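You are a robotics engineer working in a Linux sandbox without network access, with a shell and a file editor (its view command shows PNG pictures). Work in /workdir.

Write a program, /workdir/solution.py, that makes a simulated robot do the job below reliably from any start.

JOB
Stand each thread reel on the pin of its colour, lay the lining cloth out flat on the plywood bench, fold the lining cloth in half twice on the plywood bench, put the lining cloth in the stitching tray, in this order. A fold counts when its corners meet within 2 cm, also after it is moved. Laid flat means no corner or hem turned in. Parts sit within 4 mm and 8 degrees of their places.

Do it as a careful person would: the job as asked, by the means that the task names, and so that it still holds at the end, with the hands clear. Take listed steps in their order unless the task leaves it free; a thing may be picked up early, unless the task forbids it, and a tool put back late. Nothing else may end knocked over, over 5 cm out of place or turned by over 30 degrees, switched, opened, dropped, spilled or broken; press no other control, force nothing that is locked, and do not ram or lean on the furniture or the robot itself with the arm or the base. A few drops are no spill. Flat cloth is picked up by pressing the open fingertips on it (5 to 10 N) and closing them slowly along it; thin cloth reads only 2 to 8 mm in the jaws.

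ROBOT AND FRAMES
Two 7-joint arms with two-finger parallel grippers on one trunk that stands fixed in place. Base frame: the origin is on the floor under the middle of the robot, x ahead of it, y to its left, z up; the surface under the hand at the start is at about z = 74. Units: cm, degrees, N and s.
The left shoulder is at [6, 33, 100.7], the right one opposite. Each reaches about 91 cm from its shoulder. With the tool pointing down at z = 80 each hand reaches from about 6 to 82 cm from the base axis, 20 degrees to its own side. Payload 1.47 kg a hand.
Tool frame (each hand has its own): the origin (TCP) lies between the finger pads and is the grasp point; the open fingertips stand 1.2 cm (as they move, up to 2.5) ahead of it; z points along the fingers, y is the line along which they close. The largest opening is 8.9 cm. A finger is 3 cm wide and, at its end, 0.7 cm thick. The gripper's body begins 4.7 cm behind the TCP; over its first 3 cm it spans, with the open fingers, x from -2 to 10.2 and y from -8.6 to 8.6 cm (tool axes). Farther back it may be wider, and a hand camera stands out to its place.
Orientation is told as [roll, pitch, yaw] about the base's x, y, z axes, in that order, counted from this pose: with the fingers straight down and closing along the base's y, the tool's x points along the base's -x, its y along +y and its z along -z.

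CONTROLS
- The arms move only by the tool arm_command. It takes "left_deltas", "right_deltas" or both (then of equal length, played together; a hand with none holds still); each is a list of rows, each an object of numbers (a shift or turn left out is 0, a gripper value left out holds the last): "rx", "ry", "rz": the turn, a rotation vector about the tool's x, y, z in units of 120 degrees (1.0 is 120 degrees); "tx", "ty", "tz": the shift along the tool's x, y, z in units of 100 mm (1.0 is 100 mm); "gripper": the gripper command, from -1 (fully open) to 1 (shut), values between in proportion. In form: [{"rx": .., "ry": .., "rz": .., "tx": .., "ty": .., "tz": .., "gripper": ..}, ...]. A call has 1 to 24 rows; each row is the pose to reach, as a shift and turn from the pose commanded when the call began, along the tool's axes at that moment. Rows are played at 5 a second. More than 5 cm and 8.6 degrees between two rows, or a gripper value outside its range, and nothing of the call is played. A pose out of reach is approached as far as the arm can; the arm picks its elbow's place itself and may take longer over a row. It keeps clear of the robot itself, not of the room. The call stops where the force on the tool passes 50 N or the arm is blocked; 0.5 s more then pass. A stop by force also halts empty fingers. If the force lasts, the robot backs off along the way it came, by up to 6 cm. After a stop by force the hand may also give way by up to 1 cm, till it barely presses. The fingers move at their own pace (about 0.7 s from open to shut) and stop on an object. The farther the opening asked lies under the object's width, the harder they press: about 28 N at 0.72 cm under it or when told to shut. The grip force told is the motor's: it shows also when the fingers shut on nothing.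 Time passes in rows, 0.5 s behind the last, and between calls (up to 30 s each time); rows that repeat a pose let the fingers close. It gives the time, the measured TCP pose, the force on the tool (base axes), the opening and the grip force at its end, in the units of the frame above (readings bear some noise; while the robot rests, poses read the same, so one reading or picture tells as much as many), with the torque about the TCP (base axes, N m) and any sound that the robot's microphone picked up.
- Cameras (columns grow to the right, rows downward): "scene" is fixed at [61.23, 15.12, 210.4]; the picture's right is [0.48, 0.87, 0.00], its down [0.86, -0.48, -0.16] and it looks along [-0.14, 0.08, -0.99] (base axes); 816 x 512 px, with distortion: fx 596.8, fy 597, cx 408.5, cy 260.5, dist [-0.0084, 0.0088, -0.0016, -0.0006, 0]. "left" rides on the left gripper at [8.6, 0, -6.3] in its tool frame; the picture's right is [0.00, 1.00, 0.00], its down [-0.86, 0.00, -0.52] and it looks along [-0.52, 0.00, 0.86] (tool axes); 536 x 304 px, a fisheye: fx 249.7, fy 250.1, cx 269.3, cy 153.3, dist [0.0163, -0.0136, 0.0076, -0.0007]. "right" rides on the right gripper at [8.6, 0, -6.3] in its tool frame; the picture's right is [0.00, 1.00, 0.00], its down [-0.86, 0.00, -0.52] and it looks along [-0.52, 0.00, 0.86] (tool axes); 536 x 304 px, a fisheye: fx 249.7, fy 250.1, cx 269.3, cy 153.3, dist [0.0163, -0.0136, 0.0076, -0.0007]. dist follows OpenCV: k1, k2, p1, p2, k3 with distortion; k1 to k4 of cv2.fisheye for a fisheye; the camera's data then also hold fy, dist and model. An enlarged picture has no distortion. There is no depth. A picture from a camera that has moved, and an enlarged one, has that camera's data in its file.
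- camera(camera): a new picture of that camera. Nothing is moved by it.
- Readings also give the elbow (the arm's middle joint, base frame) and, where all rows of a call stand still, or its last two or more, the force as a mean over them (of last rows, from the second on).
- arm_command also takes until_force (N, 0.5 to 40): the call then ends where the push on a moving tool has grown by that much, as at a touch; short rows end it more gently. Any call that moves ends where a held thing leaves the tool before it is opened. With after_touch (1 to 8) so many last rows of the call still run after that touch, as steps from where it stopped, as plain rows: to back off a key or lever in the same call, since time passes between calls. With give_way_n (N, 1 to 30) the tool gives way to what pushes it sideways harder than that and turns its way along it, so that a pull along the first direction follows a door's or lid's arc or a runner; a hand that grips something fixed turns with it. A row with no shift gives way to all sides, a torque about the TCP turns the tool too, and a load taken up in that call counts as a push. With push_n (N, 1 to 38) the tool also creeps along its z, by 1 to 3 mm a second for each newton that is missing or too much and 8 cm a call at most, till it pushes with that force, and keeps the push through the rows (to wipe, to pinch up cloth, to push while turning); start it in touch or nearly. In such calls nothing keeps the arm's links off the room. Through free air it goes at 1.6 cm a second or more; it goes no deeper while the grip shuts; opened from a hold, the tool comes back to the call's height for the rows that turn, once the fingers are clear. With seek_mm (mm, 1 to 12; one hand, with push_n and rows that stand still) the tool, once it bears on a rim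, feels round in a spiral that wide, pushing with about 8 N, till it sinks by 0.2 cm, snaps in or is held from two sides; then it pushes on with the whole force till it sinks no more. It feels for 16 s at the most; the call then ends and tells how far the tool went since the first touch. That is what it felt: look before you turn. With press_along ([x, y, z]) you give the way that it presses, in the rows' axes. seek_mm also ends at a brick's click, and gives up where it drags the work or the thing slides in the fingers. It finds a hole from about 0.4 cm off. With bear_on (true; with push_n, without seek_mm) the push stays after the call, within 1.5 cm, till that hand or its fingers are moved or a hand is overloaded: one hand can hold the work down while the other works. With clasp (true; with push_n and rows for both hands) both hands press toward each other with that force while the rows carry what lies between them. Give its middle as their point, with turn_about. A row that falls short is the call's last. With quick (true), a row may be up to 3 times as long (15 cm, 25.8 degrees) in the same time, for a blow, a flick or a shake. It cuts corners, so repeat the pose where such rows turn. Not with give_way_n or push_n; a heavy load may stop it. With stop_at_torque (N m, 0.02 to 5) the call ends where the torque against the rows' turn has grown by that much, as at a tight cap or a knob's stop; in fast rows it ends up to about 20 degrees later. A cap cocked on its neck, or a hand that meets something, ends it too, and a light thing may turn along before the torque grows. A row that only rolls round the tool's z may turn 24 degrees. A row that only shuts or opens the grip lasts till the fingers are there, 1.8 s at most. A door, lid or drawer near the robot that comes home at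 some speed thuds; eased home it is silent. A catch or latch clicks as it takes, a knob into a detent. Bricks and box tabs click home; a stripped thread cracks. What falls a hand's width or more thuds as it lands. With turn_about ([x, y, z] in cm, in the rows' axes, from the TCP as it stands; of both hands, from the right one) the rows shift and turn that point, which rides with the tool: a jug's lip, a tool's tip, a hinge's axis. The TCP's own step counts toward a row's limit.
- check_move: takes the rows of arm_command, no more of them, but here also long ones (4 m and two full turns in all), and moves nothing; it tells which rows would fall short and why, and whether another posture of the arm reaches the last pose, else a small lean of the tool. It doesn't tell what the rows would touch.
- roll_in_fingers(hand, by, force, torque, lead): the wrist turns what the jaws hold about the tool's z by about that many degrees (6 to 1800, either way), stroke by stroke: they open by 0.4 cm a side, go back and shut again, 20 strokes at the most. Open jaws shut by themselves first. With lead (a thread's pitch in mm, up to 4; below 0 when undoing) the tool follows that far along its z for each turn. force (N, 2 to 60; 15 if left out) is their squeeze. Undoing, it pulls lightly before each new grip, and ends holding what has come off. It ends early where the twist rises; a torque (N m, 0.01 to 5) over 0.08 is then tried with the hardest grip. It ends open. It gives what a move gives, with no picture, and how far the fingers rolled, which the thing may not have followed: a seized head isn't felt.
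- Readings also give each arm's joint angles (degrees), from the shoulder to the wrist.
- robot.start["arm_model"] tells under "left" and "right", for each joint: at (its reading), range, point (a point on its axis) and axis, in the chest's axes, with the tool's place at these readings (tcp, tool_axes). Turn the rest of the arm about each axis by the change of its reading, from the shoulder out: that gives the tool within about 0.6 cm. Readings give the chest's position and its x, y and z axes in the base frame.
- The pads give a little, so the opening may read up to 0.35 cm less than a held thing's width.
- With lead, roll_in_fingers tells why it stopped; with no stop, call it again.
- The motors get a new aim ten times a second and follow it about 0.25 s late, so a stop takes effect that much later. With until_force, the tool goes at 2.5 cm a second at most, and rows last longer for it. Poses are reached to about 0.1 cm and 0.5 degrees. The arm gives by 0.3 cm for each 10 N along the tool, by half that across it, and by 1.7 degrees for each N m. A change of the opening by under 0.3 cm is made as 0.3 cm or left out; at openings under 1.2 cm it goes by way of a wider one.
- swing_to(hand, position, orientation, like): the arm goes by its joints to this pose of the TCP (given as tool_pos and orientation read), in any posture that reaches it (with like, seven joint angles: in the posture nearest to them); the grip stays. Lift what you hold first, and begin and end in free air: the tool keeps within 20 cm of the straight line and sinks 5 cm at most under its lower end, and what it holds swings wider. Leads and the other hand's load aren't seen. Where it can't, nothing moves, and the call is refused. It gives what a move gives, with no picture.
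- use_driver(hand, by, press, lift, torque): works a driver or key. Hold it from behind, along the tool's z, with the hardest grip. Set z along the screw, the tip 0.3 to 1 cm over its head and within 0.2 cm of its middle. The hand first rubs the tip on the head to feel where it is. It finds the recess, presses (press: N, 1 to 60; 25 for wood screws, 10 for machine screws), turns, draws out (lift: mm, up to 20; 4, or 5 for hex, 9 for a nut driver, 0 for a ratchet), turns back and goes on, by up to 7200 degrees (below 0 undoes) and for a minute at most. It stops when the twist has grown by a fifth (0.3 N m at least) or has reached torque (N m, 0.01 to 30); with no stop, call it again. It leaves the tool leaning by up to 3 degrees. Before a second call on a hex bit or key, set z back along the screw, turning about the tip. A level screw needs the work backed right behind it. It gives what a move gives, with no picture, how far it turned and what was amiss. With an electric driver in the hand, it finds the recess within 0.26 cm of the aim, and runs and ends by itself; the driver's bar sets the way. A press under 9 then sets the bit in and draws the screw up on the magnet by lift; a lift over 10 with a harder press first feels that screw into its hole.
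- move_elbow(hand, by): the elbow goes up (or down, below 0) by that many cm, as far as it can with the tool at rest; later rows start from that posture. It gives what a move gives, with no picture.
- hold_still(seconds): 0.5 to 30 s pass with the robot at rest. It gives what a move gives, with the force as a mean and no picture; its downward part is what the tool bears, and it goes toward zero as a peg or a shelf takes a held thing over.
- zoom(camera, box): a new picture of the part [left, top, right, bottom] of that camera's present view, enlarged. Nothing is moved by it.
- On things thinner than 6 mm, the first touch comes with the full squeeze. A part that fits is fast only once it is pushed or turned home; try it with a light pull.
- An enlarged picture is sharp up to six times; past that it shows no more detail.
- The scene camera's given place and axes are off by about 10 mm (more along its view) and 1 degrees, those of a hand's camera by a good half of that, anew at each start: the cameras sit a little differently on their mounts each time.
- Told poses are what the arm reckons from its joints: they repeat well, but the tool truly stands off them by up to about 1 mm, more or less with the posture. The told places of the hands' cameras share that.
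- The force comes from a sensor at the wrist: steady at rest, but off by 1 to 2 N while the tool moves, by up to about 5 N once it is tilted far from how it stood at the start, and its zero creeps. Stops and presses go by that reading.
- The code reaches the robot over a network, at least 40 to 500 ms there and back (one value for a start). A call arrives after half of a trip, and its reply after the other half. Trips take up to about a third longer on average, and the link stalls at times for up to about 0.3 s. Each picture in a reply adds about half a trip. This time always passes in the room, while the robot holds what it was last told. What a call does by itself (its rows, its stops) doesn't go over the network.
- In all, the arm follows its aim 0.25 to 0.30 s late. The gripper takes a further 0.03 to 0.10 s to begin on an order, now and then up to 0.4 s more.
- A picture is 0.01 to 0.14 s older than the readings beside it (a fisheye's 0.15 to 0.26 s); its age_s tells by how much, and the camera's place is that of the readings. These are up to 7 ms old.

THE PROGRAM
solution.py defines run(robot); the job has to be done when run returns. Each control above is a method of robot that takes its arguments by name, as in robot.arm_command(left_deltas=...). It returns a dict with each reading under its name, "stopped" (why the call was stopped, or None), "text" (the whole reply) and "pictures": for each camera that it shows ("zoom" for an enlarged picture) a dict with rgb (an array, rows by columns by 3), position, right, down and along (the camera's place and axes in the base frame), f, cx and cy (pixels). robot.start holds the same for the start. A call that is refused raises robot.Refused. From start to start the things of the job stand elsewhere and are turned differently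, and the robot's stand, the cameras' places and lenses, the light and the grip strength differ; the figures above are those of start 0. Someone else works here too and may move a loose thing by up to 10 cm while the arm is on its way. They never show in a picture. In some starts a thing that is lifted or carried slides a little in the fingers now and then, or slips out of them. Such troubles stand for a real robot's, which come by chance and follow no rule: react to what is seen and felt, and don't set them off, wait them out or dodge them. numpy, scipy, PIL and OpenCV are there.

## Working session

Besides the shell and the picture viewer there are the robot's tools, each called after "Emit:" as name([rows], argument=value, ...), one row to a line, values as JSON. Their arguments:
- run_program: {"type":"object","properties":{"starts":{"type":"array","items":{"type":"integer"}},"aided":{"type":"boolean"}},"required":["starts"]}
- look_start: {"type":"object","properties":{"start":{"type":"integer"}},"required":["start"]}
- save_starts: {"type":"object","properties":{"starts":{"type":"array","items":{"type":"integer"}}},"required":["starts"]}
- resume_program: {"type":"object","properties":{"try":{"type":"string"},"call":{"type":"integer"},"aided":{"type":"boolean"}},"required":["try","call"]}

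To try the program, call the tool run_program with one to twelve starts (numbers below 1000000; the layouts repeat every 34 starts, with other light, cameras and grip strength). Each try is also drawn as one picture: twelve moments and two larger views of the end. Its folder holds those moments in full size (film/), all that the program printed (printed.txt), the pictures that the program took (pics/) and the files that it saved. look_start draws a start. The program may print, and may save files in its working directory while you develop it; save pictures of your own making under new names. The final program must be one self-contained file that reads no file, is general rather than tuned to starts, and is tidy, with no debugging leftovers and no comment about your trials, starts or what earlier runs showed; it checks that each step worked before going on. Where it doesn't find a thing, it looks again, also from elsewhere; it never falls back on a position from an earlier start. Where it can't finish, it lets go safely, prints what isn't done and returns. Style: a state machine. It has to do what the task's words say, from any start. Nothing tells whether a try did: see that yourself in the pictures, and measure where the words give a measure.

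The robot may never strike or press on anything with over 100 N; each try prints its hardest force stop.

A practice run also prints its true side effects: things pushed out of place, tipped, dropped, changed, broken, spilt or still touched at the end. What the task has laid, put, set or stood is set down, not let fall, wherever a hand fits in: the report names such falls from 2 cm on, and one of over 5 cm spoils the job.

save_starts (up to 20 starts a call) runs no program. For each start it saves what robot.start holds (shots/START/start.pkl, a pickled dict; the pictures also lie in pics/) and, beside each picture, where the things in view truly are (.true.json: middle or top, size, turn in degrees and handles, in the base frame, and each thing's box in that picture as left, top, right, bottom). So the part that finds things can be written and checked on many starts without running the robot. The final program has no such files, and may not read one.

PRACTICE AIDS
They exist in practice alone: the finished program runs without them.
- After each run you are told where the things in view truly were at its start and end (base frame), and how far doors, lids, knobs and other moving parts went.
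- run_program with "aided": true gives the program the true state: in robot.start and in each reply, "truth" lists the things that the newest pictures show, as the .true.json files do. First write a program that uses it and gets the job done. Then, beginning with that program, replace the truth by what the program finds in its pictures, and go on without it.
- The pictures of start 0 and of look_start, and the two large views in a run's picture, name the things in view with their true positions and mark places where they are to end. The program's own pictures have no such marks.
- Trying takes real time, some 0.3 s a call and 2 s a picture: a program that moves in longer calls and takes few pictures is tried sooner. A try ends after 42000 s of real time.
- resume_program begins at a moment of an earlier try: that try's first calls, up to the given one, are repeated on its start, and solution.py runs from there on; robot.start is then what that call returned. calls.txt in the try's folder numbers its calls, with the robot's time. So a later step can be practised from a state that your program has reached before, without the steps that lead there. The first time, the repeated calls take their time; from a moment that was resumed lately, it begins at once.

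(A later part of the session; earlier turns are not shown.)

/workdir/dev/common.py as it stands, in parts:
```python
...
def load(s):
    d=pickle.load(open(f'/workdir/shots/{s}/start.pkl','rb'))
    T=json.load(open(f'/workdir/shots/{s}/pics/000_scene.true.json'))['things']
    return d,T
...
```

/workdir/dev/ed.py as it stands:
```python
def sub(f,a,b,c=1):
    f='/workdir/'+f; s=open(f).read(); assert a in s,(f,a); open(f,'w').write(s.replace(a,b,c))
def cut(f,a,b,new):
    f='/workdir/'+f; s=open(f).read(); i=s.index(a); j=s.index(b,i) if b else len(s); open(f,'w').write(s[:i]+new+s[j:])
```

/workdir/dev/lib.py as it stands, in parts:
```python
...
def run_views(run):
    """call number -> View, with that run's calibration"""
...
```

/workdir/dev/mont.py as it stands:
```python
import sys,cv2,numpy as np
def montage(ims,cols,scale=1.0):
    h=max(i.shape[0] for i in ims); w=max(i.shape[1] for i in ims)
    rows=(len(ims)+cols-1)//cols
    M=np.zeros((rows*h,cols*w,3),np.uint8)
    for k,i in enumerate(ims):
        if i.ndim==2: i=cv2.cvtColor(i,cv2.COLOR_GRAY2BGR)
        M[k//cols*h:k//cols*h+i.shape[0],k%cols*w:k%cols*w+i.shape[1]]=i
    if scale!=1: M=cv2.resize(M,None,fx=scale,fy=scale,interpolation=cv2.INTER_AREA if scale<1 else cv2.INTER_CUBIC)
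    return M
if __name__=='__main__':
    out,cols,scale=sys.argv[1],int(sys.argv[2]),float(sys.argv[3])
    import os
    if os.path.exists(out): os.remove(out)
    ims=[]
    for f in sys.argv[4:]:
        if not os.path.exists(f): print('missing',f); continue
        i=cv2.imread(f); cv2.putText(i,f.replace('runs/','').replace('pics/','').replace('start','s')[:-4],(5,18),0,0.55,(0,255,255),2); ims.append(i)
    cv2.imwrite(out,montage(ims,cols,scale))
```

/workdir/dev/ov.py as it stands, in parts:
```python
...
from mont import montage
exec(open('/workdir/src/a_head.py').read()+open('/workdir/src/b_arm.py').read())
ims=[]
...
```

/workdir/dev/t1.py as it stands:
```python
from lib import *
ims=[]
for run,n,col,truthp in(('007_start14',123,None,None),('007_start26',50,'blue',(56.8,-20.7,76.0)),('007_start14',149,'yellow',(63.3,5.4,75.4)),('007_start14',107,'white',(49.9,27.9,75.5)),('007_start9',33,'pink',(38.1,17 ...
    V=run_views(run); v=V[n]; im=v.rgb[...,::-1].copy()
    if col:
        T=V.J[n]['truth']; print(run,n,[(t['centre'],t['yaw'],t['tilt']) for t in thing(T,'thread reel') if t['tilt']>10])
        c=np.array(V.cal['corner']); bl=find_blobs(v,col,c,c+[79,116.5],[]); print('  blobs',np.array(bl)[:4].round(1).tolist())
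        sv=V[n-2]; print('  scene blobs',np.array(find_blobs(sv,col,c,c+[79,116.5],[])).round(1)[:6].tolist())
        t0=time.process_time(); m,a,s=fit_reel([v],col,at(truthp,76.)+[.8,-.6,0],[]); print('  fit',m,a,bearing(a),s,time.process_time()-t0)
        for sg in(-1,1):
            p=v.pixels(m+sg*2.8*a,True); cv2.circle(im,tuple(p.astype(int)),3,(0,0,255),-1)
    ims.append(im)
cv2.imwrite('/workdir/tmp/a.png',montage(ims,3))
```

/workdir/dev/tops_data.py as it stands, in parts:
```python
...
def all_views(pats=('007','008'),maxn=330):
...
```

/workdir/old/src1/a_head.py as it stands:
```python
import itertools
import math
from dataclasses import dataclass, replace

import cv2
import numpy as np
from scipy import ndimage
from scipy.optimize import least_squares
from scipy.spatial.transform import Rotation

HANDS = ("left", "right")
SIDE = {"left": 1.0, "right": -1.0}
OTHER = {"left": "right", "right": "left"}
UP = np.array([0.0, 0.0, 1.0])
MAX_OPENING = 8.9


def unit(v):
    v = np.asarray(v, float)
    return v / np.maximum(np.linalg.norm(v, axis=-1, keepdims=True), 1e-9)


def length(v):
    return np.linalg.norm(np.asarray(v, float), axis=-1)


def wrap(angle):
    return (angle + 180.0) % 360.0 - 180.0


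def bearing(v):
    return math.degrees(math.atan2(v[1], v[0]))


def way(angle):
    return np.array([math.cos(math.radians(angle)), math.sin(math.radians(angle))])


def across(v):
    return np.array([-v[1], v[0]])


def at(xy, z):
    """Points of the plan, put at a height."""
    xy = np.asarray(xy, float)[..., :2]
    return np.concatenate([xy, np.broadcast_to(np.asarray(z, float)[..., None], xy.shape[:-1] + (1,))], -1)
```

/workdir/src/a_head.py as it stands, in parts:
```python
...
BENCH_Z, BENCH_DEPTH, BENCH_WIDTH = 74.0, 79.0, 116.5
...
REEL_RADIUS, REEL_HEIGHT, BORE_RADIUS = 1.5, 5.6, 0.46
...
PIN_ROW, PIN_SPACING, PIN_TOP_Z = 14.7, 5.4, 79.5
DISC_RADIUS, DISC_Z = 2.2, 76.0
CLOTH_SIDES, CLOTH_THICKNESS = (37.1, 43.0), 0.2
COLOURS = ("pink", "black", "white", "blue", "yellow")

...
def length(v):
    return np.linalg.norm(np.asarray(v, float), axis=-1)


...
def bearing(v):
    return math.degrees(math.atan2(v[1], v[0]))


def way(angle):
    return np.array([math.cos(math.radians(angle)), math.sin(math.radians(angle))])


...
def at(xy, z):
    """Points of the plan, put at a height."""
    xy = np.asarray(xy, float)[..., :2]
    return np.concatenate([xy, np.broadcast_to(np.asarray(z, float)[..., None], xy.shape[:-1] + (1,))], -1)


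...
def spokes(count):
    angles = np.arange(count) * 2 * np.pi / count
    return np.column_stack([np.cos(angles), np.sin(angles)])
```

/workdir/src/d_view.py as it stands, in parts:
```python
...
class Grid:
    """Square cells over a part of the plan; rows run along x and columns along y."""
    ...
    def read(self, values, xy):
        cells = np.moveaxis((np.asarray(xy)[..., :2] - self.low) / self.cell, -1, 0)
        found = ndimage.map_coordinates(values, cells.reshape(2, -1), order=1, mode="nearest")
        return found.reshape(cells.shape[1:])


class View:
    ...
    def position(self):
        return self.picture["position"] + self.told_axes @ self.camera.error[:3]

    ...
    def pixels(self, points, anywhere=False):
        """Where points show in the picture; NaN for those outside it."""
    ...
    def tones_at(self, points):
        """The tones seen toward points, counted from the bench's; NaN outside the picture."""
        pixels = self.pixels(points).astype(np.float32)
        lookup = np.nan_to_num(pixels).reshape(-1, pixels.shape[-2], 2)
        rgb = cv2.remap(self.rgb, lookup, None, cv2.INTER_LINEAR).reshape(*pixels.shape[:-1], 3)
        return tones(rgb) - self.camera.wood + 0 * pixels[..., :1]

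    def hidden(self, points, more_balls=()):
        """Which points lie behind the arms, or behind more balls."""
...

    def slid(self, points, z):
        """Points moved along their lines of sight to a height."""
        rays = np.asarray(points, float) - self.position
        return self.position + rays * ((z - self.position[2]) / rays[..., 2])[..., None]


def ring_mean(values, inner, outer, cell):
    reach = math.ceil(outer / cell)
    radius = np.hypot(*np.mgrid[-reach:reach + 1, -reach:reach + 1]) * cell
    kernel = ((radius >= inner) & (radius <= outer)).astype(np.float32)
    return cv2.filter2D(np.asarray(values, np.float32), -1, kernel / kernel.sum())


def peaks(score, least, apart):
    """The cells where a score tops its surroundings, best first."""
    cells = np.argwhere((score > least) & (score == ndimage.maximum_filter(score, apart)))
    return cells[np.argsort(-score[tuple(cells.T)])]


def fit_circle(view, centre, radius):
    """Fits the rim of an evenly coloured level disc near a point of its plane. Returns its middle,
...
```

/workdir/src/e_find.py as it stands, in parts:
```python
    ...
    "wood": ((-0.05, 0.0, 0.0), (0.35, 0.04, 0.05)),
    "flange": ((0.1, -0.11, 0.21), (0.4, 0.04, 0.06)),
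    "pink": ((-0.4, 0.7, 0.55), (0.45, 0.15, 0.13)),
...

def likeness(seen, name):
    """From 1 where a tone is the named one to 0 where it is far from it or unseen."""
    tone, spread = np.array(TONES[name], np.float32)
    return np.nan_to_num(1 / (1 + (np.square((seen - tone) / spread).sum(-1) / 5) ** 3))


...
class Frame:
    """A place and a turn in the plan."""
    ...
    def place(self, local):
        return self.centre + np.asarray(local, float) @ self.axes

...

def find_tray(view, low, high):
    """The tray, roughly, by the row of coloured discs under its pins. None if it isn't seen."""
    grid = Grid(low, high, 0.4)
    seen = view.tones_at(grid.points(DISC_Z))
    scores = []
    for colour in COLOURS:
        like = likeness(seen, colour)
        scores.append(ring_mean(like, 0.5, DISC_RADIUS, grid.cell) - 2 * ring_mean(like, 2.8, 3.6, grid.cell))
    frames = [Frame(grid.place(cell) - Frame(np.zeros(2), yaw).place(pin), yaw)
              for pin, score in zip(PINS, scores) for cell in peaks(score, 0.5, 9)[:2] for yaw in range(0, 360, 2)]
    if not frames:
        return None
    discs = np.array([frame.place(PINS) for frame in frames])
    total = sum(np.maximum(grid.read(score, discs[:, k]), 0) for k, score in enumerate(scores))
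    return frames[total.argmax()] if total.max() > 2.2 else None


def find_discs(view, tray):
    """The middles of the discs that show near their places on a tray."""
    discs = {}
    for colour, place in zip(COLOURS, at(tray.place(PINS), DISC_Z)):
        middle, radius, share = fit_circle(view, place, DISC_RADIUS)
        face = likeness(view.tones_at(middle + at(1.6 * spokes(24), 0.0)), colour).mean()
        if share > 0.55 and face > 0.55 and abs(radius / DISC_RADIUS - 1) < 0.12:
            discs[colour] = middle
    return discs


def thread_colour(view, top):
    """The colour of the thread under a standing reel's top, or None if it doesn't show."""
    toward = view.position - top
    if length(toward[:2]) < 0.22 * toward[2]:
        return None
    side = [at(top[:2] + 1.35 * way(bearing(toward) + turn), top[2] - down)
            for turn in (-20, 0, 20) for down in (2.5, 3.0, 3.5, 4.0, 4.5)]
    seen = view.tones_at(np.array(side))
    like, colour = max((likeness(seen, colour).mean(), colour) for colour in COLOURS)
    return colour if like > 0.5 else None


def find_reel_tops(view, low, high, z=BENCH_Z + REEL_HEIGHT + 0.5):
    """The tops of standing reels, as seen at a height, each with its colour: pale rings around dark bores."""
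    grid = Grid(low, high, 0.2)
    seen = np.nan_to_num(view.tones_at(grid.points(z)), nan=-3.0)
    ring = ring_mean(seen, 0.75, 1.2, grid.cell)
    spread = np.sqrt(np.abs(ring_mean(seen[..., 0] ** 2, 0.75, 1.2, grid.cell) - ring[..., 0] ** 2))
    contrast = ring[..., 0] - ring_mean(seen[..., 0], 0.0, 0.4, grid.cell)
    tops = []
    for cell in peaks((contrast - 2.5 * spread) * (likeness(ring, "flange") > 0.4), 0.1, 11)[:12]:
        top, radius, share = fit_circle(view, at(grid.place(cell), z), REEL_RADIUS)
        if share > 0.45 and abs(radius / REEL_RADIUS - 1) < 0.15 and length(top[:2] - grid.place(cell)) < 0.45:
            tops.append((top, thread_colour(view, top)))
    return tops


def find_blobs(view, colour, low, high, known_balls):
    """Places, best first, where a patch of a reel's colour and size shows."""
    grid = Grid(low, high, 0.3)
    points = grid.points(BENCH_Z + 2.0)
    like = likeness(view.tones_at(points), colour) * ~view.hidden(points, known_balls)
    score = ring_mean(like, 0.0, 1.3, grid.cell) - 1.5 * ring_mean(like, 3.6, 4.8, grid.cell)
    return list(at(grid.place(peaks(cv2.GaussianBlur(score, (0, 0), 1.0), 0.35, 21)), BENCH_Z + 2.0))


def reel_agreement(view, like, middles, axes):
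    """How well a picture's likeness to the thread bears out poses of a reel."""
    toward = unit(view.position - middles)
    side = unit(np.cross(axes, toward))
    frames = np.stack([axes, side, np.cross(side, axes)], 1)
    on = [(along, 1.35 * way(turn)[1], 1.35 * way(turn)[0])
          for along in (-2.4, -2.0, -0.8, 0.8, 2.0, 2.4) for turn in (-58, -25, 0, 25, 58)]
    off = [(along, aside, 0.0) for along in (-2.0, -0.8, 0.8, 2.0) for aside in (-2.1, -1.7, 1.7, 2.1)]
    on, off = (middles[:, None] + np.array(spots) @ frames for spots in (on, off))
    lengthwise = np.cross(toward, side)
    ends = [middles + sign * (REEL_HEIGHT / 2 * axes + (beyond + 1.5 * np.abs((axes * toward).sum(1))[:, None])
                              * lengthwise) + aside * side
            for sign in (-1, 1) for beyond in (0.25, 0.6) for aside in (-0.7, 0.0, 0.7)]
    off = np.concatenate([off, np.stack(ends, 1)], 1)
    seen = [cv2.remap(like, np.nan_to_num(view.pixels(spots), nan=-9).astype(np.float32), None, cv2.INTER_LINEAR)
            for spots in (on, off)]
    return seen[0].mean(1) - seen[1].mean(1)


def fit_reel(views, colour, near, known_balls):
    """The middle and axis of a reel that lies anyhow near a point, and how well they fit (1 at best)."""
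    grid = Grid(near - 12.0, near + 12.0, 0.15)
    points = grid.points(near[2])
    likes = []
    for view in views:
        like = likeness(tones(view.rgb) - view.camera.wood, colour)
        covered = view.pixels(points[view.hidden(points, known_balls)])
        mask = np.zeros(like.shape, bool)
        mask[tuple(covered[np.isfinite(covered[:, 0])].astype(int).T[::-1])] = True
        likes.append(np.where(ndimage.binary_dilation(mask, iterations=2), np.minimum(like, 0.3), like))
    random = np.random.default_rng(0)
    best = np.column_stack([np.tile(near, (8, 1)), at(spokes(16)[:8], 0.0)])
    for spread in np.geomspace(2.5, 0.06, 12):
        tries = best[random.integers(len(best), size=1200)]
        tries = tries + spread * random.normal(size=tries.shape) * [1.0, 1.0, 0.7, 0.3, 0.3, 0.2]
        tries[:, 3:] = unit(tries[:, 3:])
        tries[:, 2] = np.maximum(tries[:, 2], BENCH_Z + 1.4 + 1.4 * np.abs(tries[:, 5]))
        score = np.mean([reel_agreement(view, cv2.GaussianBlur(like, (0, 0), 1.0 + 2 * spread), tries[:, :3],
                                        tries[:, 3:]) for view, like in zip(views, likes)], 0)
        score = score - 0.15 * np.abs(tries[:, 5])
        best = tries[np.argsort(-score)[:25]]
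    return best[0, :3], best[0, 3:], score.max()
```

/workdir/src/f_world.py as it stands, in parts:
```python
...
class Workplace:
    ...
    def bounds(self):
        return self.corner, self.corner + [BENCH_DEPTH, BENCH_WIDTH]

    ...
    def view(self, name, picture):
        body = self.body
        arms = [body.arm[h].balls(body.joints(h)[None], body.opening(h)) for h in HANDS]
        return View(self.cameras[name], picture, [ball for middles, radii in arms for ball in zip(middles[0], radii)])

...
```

```bash
cd /workdir/dev; cp -r ../src ../old/src_008; cat > /tmp/e1.py <<'EOF'
from ed import *
sub('src/e_find.py','"flange": ((0.1, -0.11, 0.21), (0.4, 0.04, 0.06)),','"flange": ((0.15, -0.17, 0.26), (0.45, 0.08, 0.075)),')
cut('src/e_find.py','def find_tray(','def find_discs(','''def find_tray(view, low, high, seated=(), yaws=range(0, 360, 2)):
    """The tray, roughly, by the row of coloured discs under its pins and the tops of the reels
    that are seated on them. None if it isn't seen."""
    grid = Grid(low, high, 0.4)
    points = grid.points(DISC_Z)
    seen = view.tones_at(points)
    capped = np.zeros(grid.shape)
    for top, _ in find_reel_tops(view, low, high) if seated else []:
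        capped += np.exp(-length((points - view.slid(top, SEATED_TOP_Z))[..., :2]) ** 2)
    scores = []
    for colour in COLOURS:
        like = likeness(seen, colour)
        disc = ring_mean(like, 0.5, DISC_RADIUS, grid.cell) - 2 * ring_mean(like, 2.8, 3.6, grid.cell)
        scores.append(capped if colour in seated else disc)
    frames = [Frame(grid.place(cell) - Frame(np.zeros(2), yaw).place(pin), yaw)
              for pin, score in zip(PINS, scores) for cell in peaks(score, 0.5, 9)[:2 + len(seated)] for yaw in yaws]
    if not frames:
        return None
    discs = np.array([frame.place(PINS) for frame in frames])
    total = sum(np.maximum(grid.read(score, discs[:, k]), 0) for k, score in enumerate(scores))
    return frames[total.argmax()] if total.max() > (3.6 if seated else 2.2) else None


''')
cut('src/e_find.py','def thread_colour(','def reel_agreement(','''def thread_colour(view, top):
    """The colour of the thread under a standing reel's top, or None if it doesn't show."""
    toward = bearing(view.position - top)
    side = np.array([at(top[:2] + 1.35 * way(toward + turn), top[2] - down)
                     for turn in (-20, 0, 20) for down in (2.5, 3.0, 3.5, 4.0, 4.5)])
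    shown = ~view.hidden(side)
    if not 0.22 < view.slant(top) < 1.3 or shown.mean() < 0.5:
        return None
    seen = view.tones_at(side[shown]) - SHADE
    like, colour = max((likeness(seen, colour).mean(), colour) for colour in COLOURS)
    return colour if like > 0.5 else None


def fit_top(view, near):
    """The top of a standing reel near a point, at the height that its size tells, or None."""
    top, radius, share = fit_circle(view, near, REEL_RADIUS)
    if share < 0.45 or likeness(view.tones_at(top + at(spokes(24), 0.0)), "flange").mean() < 0.3:
        return None
    blurred = REEL_RADIUS - 0.02 + 0.45 * length(top - view.position) / view.focal[0]
    return view.position + (top - view.position) * blurred / radius


def may_be_at(view, top, z):
    """Whether a reel's top may be at a height, for all that its size tells."""
    return abs(top[2] - z) < 0.3 + 0.06 * (view.position[2] - z)


def find_reel_tops(view, low, high):
    """The tops of standing reels, each with its colour: pale rings around dark bores."""
    grid = Grid(low, high, 0.2)
    lowest, highest = BENCH_Z + REEL_HEIGHT, SEATED_TOP_Z + 0.5
    middle = lowest + 0.9
    seen = np.nan_to_num(view.tones_at(grid.points(middle)), nan=-3.0)
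    ring = ring_mean(seen, 0.75, 1.2, grid.cell)
    spread = np.sqrt(np.abs(ring_mean(seen[..., 0] ** 2, 0.75, 1.2, grid.cell) - ring[..., 0] ** 2))
    contrast = ring[..., 0] - ring_mean(seen[..., 0], 0.0, 0.4, grid.cell)
    tops = []
    for cell in peaks((contrast - 2.5 * spread) * (likeness(ring, "flange") > 0.4), 0.1, 11)[:16]:
        bore = at(grid.place(cell), middle)
        top = fit_top(view, bore)
        if top is not None and length(view.slid(top, middle) - bore) < 0.45:
            z = np.clip(top[2], lowest, highest)
            if abs(top[2] - z) < 0.12 * (view.position[2] - z):
                tops.append((view.slid(top, z), thread_colour(view, view.slid(top, z))))
    return tops


def off_bench(view, points, bounds):
    """Which points are seen against something other than the bench."""
    behind = view.slid(points, BENCH_Z)[..., :2]
    return ((behind < bounds[0] + 1.0) | (behind > bounds[1] - 1.0)).any(-1)


def find_blobs(view, colour, bounds, known_balls):
    """Places, best first, where a patch of a reel's colour and size shows."""
    grid = Grid(*bounds, 0.3)
    points = grid.points(BENCH_Z + 2.0)
    like = likeness(view.tones_at(points), colour)
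    like[view.hidden(points, known_balls) | off_bench(view, points, bounds)] = 0.0
    score = ring_mean(like, 0.0, 1.3, grid.cell) - 1.5 * ring_mean(like, 3.6, 4.8, grid.cell)
    return list(at(grid.place(peaks(cv2.GaussianBlur(score, (0, 0), 1.0), 0.35, 21)), BENCH_Z + 2.0))


''')
sub('src/e_find.py','''}


def likeness''','''}
SHADE = np.array([-0.37, 0.05, -0.09])  # how the tone of an upright face differs from that of a level one


def likeness''')
sub('src/e_find.py','def fit_reel(views, colour, near, known_balls):','def fit_reel(views, colour, near, bounds, known_balls):')
sub('src/e_find.py','"""The middle and axis of a reel that lies anyhow near a point, and how well they fit (1 at best)."""','"""The middle and axis of a reel that lies near a point, and how well they fit (1 at best)."""')
sub('src/e_find.py','points[view.hidden(points, known_balls)])','points[view.hidden(points, known_balls) | off_bench(view, points, bounds)])')
sub('src/e_find.py','score = score - 0.15 * np.abs(tries[:, 5])','score = score - 0.3 * np.abs(tries[:, 5]) - 0.04 * np.minimum(np.abs(tries[:, 2] - near[2]), 2.0)')
sub('src/a_head.py','DISC_RADIUS, DISC_Z = 2.2, 76.0\n','DISC_RADIUS, DISC_Z = 2.2, 76.0\nSEATED_TOP_Z = DISC_Z + REEL_HEIGHT\n')
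sub('src/d_view.py','''    def slid(self''','''    def slant(self, point):
        """How far a point's line of sight runs sideways for each cm of height."""
        return length((self.position - point)[:2]) / (self.position[2] - point[2])

    def slid(self''')
EOF
PYTHONPATH=. python /tmp/e1.py
cat > tops_test.py <<'EOF'
from tops_data import *
rows=[]; fp=[]
pats=sys.argv[1:]
for run,n,v,R in all_views(pats):
    cal=json.load(open(f'/workdir/runs/{run}/calib.json')); lo=np.array(cal['corner']); hi=lo+[79,116.5]
    a,b=np.maximum(v.position[:2]-26,lo),np.minimum(v.position[:2]+26,hi)
    if (b-a).min()<6: continue
    T=find_reel_tops(v,a,b); used=set()
    tray=Frame(np.array(cal['tray'][:2]),cal['tray'][2])
    for c,t in R.items():
        if 5<t['tilt']<175 or t['centre'][2]>80: continue
        top=np.array(t['centre'])+[0,0,2.8]; rim=top+at(1.9*spokes(12),0.); d=v.position-top
        k=[i for i,(p,_) in enumerate(T) if length(v.slid(p,top[2])-top)<1.0]; used|=set(k)
        vis=not(np.abs(d[:2]).max()>23 or np.isnan(v.pixels(rim)).any() or v.hidden(rim).any())
        rows.append(dict(run=run,n=n,c=c,vis=vis,found=bool(k),col=k and T[k[0]][1],dz=T[k[0]][0][2]-top[2] if k else 0,h=d[2],sl=v.slant(top),z=top[2]))
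    for i,(p,c) in enumerate(T):
        if i not in used: fp.append((run,n,p,c,round(length(tray.place(PINS)-v.slid(p,76)[:2]).min(),1)))
pickle.dump((rows,fp),open(f'/workdir/tmp/tt_{pats[0]}.pkl','wb'))
vis=[r for r in rows if r['vis']]
print(len(vis),'visible; missed',[(r['run'],r['n'],r['c'],round(r['sl'],2),round(r['z'],1)) for r in vis if not r['found'] and not (r['c']=='white' and r['z']>81 and r['sl']<.25)][:40])
print('wrong colour',[(r['run'],r['n'],r['c'],r['col'],round(r['sl'],2)) for r in rows if r['col'] and r['col']!=r['c']])
print('no colour',Counter(r['c'] for r in rows if r['found'] and not r['col'] and .22<r['sl']<1.3),'of',sum(r['found'] and .22<r['sl']<1.3 for r in rows))
print('height out',[(r['run'],r['n'],r['c'],round(r['dz'],1),round(r['h'])) for r in rows if abs(r['dz'])>.3+.06*r['h']][:30])
print('false',len(fp)); [print(f) for f in fp[:25]]
EOF
(OMP_NUM_THREADS=1 timeout 560 python tops_test.py 007 > /tmp/t7.txt 2>&1 &  OMP_NUM_THREADS=1 timeout 560 python tops_test.py 008 > /tmp/t8.txt 2>&1; wait); cut -c1-2500 /tmp/t7.txt /tmp/t8.txt | sed 's/np.float64//g'
```

```text
454 visible; missed [('007_start14', 44, 'black', (0.5), (79.6)), ('007_start23', 38, 'black', (1.24), (79.6))]
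wrong colour []
no colour Counter({'pink': 7, 'yellow': 6, 'white': 6, 'blue': 4, 'black': 2}) of 409
height out [('007_start14', 27, 'blue', (1.5), 17), ('007_start14', 48, 'blue', (1.5), 12), ('007_start23', 68, 'black', (1.6), 19), ('007_start31', 24, 'black', (2.1), 16)]
false 92
('007_start0', 2, array([ 59.14, -12.6 ,  82.  ]), None, (0.6))
('007_start0', 4, array([ 60.84, -13.7 ,  82.1 ]), None, (0.3))
('007_start0', 6, array([ 61.36, -11.71,  82.1 ]), None, (0.3))
('007_start0', 8, array([ 60.24, -10.92,  82.1 ]), None, (0.3))
('007_start0', 46, array([ 61.56, -11.69,  82.1 ]), None, (0.3))
('007_start0', 51, array([ 62.83, -11.55,  82.1 ]), None, (0.4))
('007_start0', 63, array([ 60.75, -12.51,  82.1 ]), None, (0.3))
('007_start0', 65, array([ 51.65, -10.55,  80.53]), None, (9.4))
('007_start14', 5, array([ 81.5 , -32.05,  82.1 ]), None, (0.3))
('007_start14', 11, array([ 80.98, -34.71,  82.1 ]), None, (0.3))
('007_start14', 34, array([ 83.98, -25.83,  81.75]), None, (4.0))
('007_start14', 36, array([ 89.79, -25.62,  81.54]), None, (0.6))
('007_start14', 44, array([44.24, 53.76, 79.61]), 'black', (90.1))
('007_start14', 118, array([ 81.8 , -33.23,  79.6 ]), 'white', (1.1))
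('007_start14', 120, array([ 82.07, -34.03,  82.1 ]), None, (0.5))
('007_start17', 3, array([ 51.52, -46.38,  82.1 ]), None, (0.3))
('007_start17', 5, array([ 52.67, -47.67,  81.38]), None, (0.2))
('007_start17', 7, array([ 54.27, -46.95,  82.1 ]), None, (0.3))
('007_start17', 9, array([ 53.72, -45.56,  82.1 ]), None, (0.3))
('007_start17', 48, array([ 47.23, -42.71,  79.6 ]), None, (6.8))
('007_start17', 59, array([ 54.24, -47.17,  80.65]), None, (0.2))
('007_start17', 93, array([ 53.64, -47.71,  82.1 ]), None, (0.3))
('007_start23', 4, array([ 40.99, -52.49,  82.1 ]), None, (0.3))
('007_start23', 6, array([ 41.86, -51.42,  79.89]), None, (0.4))
('007_start23', 8, array([ 42.52, -50.55,  82.1 ]), None, (0.3))
1304 visible; missed [('008_start22', 59, 'white', (0.14), (79.6))]
wrong colour [('008_start33', 279, 'yellow', 'black', (0.41)), ('008_start6', 185, 'black', 'white', (1.11))]
no colour Counter({'yellow': 14, 'blue': 12, 'pink': 9, 'black': 4, 'white': 2}) of 1061
height out [('008_start1', 15, 'black', (2.5), 19), ('008_start12', 15, 'black', (1.5), 18), ('008_start13', 15, 'black', (1.6), 19), ('008_start20', 23, 'black', (1.3), 14), ('008_start33', 111, 'black', (1.4), 18), ('008_start7', 22, 'black', (1.7), 15)]
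false 93
('008_start1', 2, array([ 41.65, -42.5 ,  82.1 ]), None, (0.4))
('008_start1', 6, array([ 41.91, -43.08,  82.1 ]), None, (0.4))
('008_start1', 8, array([ 40.87, -44.14,  82.1 ]), None, (0.4))
('008_start1', 41, array([ 42.38, -44.36,  82.1 ]), None, (0.5))
('008_start1', 43, array([ 41.54, -43.62,  81.32]), None, (0.7))
('008_start1', 59, array([ 41.26, -43.48,  79.6 ]), None, (0.8))
('008_start1', 61, array([ 41.2 , -43.2 ,  79.96]), None, (0.8))
('008_start1', 77, array([ 41.16, -43.45,  79.6 ]), None, (0.9))
('008_start10', 2, array([ 67.55, -24.26,  82.1 ]), None, (0.1))
('008_start10', 4, array([ 66.87, -24.24,  79.62]), None, (0.6))
('008_start10', 6, array([ 68.64, -24.04,  82.1 ]), None, (0.1))
('008_start10', 8, array([ 67.22, -24.26,  82.1 ]), None, (0.1))
('008_start10', 54, array([ 68.46, -25.08,  81.12]), None, (0.3))
('008_start10', 66, array([ 67.44, -24.23,  82.1 ]), None, (0.1))
('008_start12', 2, array([ 70.2 , -45.75,  82.1 ]), None, (0.1))
('008_start12', 4, array([ 68.74, -45.7 ,  81.84]), 'white', (0.6))
('008_start12', 6, array([ 71.25, -46.25,  82.1 ]), None, (0.1))
('008_start12', 8, array([ 69.91, -45.99,  82.1 ]), None, (0.1))
('008_start12', 80, array([ 72.13, -46.41,  82.1 ]), None, (0.1))
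('008_start12', 141, array([ 70.53, -46.06,  82.1 ]), None, (0.0))
('008_start12', 145, array([ 70.72, -46.2 ,  82.1 ]), None, (0.1))
('008_start12', 157, array([ 68.31, -45.67,  82.1 ]), None, (0.1))
('008_start12', 209, array([ 69.52, -44.74,  82.1 ]), 'white', (0.3))
('008_start12', 211, array([ 70.52, -44.37,  82.1 ]), None, (0.1))
('008_start12', 215, array([ 69.96, -43.15,  82.1 ]), None, (0.1))
```

```bash
cd /workdir/dev; cat > /tmp/f.py <<'EOF'
from lib import *
import pickle
ims=[]
L=[]
for p in('007','008'):
    rows,fp=pickle.load(open(f'/workdir/tmp/tt_{p}.pkl','rb'))
    L+=[f for f in fp if f[4]>3.2]
L+=[('008_start33',279,None,'yellow->black',0),('008_start6',185,None,'black->white',0),('008_start1',15,None,'h',0)]
print(len(L))
from PIL import Image
for run,n,p,c,d in L[:20]:
    v=run_views(run)[n]; im=v.rgb.copy(); print(run,n,p,c,d)
    if p is not None: cv2.circle(im,tuple(v.pixels(p,True).astype(int).tolist()),30,(0,255,0),1)
    cv2.putText(im,f'{run[2:]} {n} {c}',(5,20),0,.6,(255,0,0),2); ims.append(im)
while len(ims)%4: ims.append(ims[0]*0)
Image.fromarray(np.vstack([np.hstack(ims[i:i+4]) for i in range(0,len(ims),4)])).resize((1800,len(ims)//4*255)).save('/workdir/tmp/fp.png')
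EOF
PYTHONPATH=. python /tmp/f.py
```

```text
Traceback (most recent call last):
  File "/tmp/f.py", line 1, in <module>
    from lib import *
  File "/workdir/dev/lib.py", line 2, in <module>
    from common import *
  File "/workdir/dev/common.py", line 1, in <module>
    import json,pickle,numpy as np,cv2
ModuleNotFoundError: No module named 'cv2'
```

View /workdir/tmp/fp.png

```text
The path /workdir/tmp/fp.png does not exist. Please provide a valid path.
```

```bash
cd /workdir/dev; cp /tmp/f.py t1.py; python t1.py
```

```text
29
007_start0 65 [ 51.65 -10.55  80.53] None 9.4
007_start14 34 [ 83.98 -25.83  81.75] None 4.0
007_start14 44 [44.24 53.76 79.61] black 90.1
007_start17 48 [ 47.23 -42.71  79.6 ] None 6.8
007_start23 38 [29.56 11.25 80.24] black 55.0
007_start23 107 [ 26.52 -46.61  81.11] yellow 9.3
007_start26 13 [27.48 57.87 79.6 ] white 75.1
007_start26 58 [29.28 16.08 79.6 ] white 36.3
007_start30 11 [23.42 47.23 82.1 ] blue 87.7
007_start30 102 [ 39.43 -32.37  82.1 ] yellow 8.4
007_start31 31 [ 36.83 -46.67  82.1 ] None 7.7
007_start31 64 [ 36.9  -30.6   80.33] None 3.5
007_start31 104 [ 35.07 -20.96  79.6 ] yellow 13.8
007_start4 45 [ 74.42 -14.45  81.4 ] None 8.3
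007_start4 60 [ 73.78 -19.55  81.59] None 8.7
007_start4 98 [ 72.96 -28.86  81.53] None 8.5
007_start8 64 [ 63.3  -47.32  79.6 ] None 3.7
007_start8 79 [37.65 45.02 81.72] None 88.1
007_start9 45 [ 39.03 -44.1   82.1 ] black 8.0
008_start16 200 [25.47 53.75 80.94] white 77.2
```

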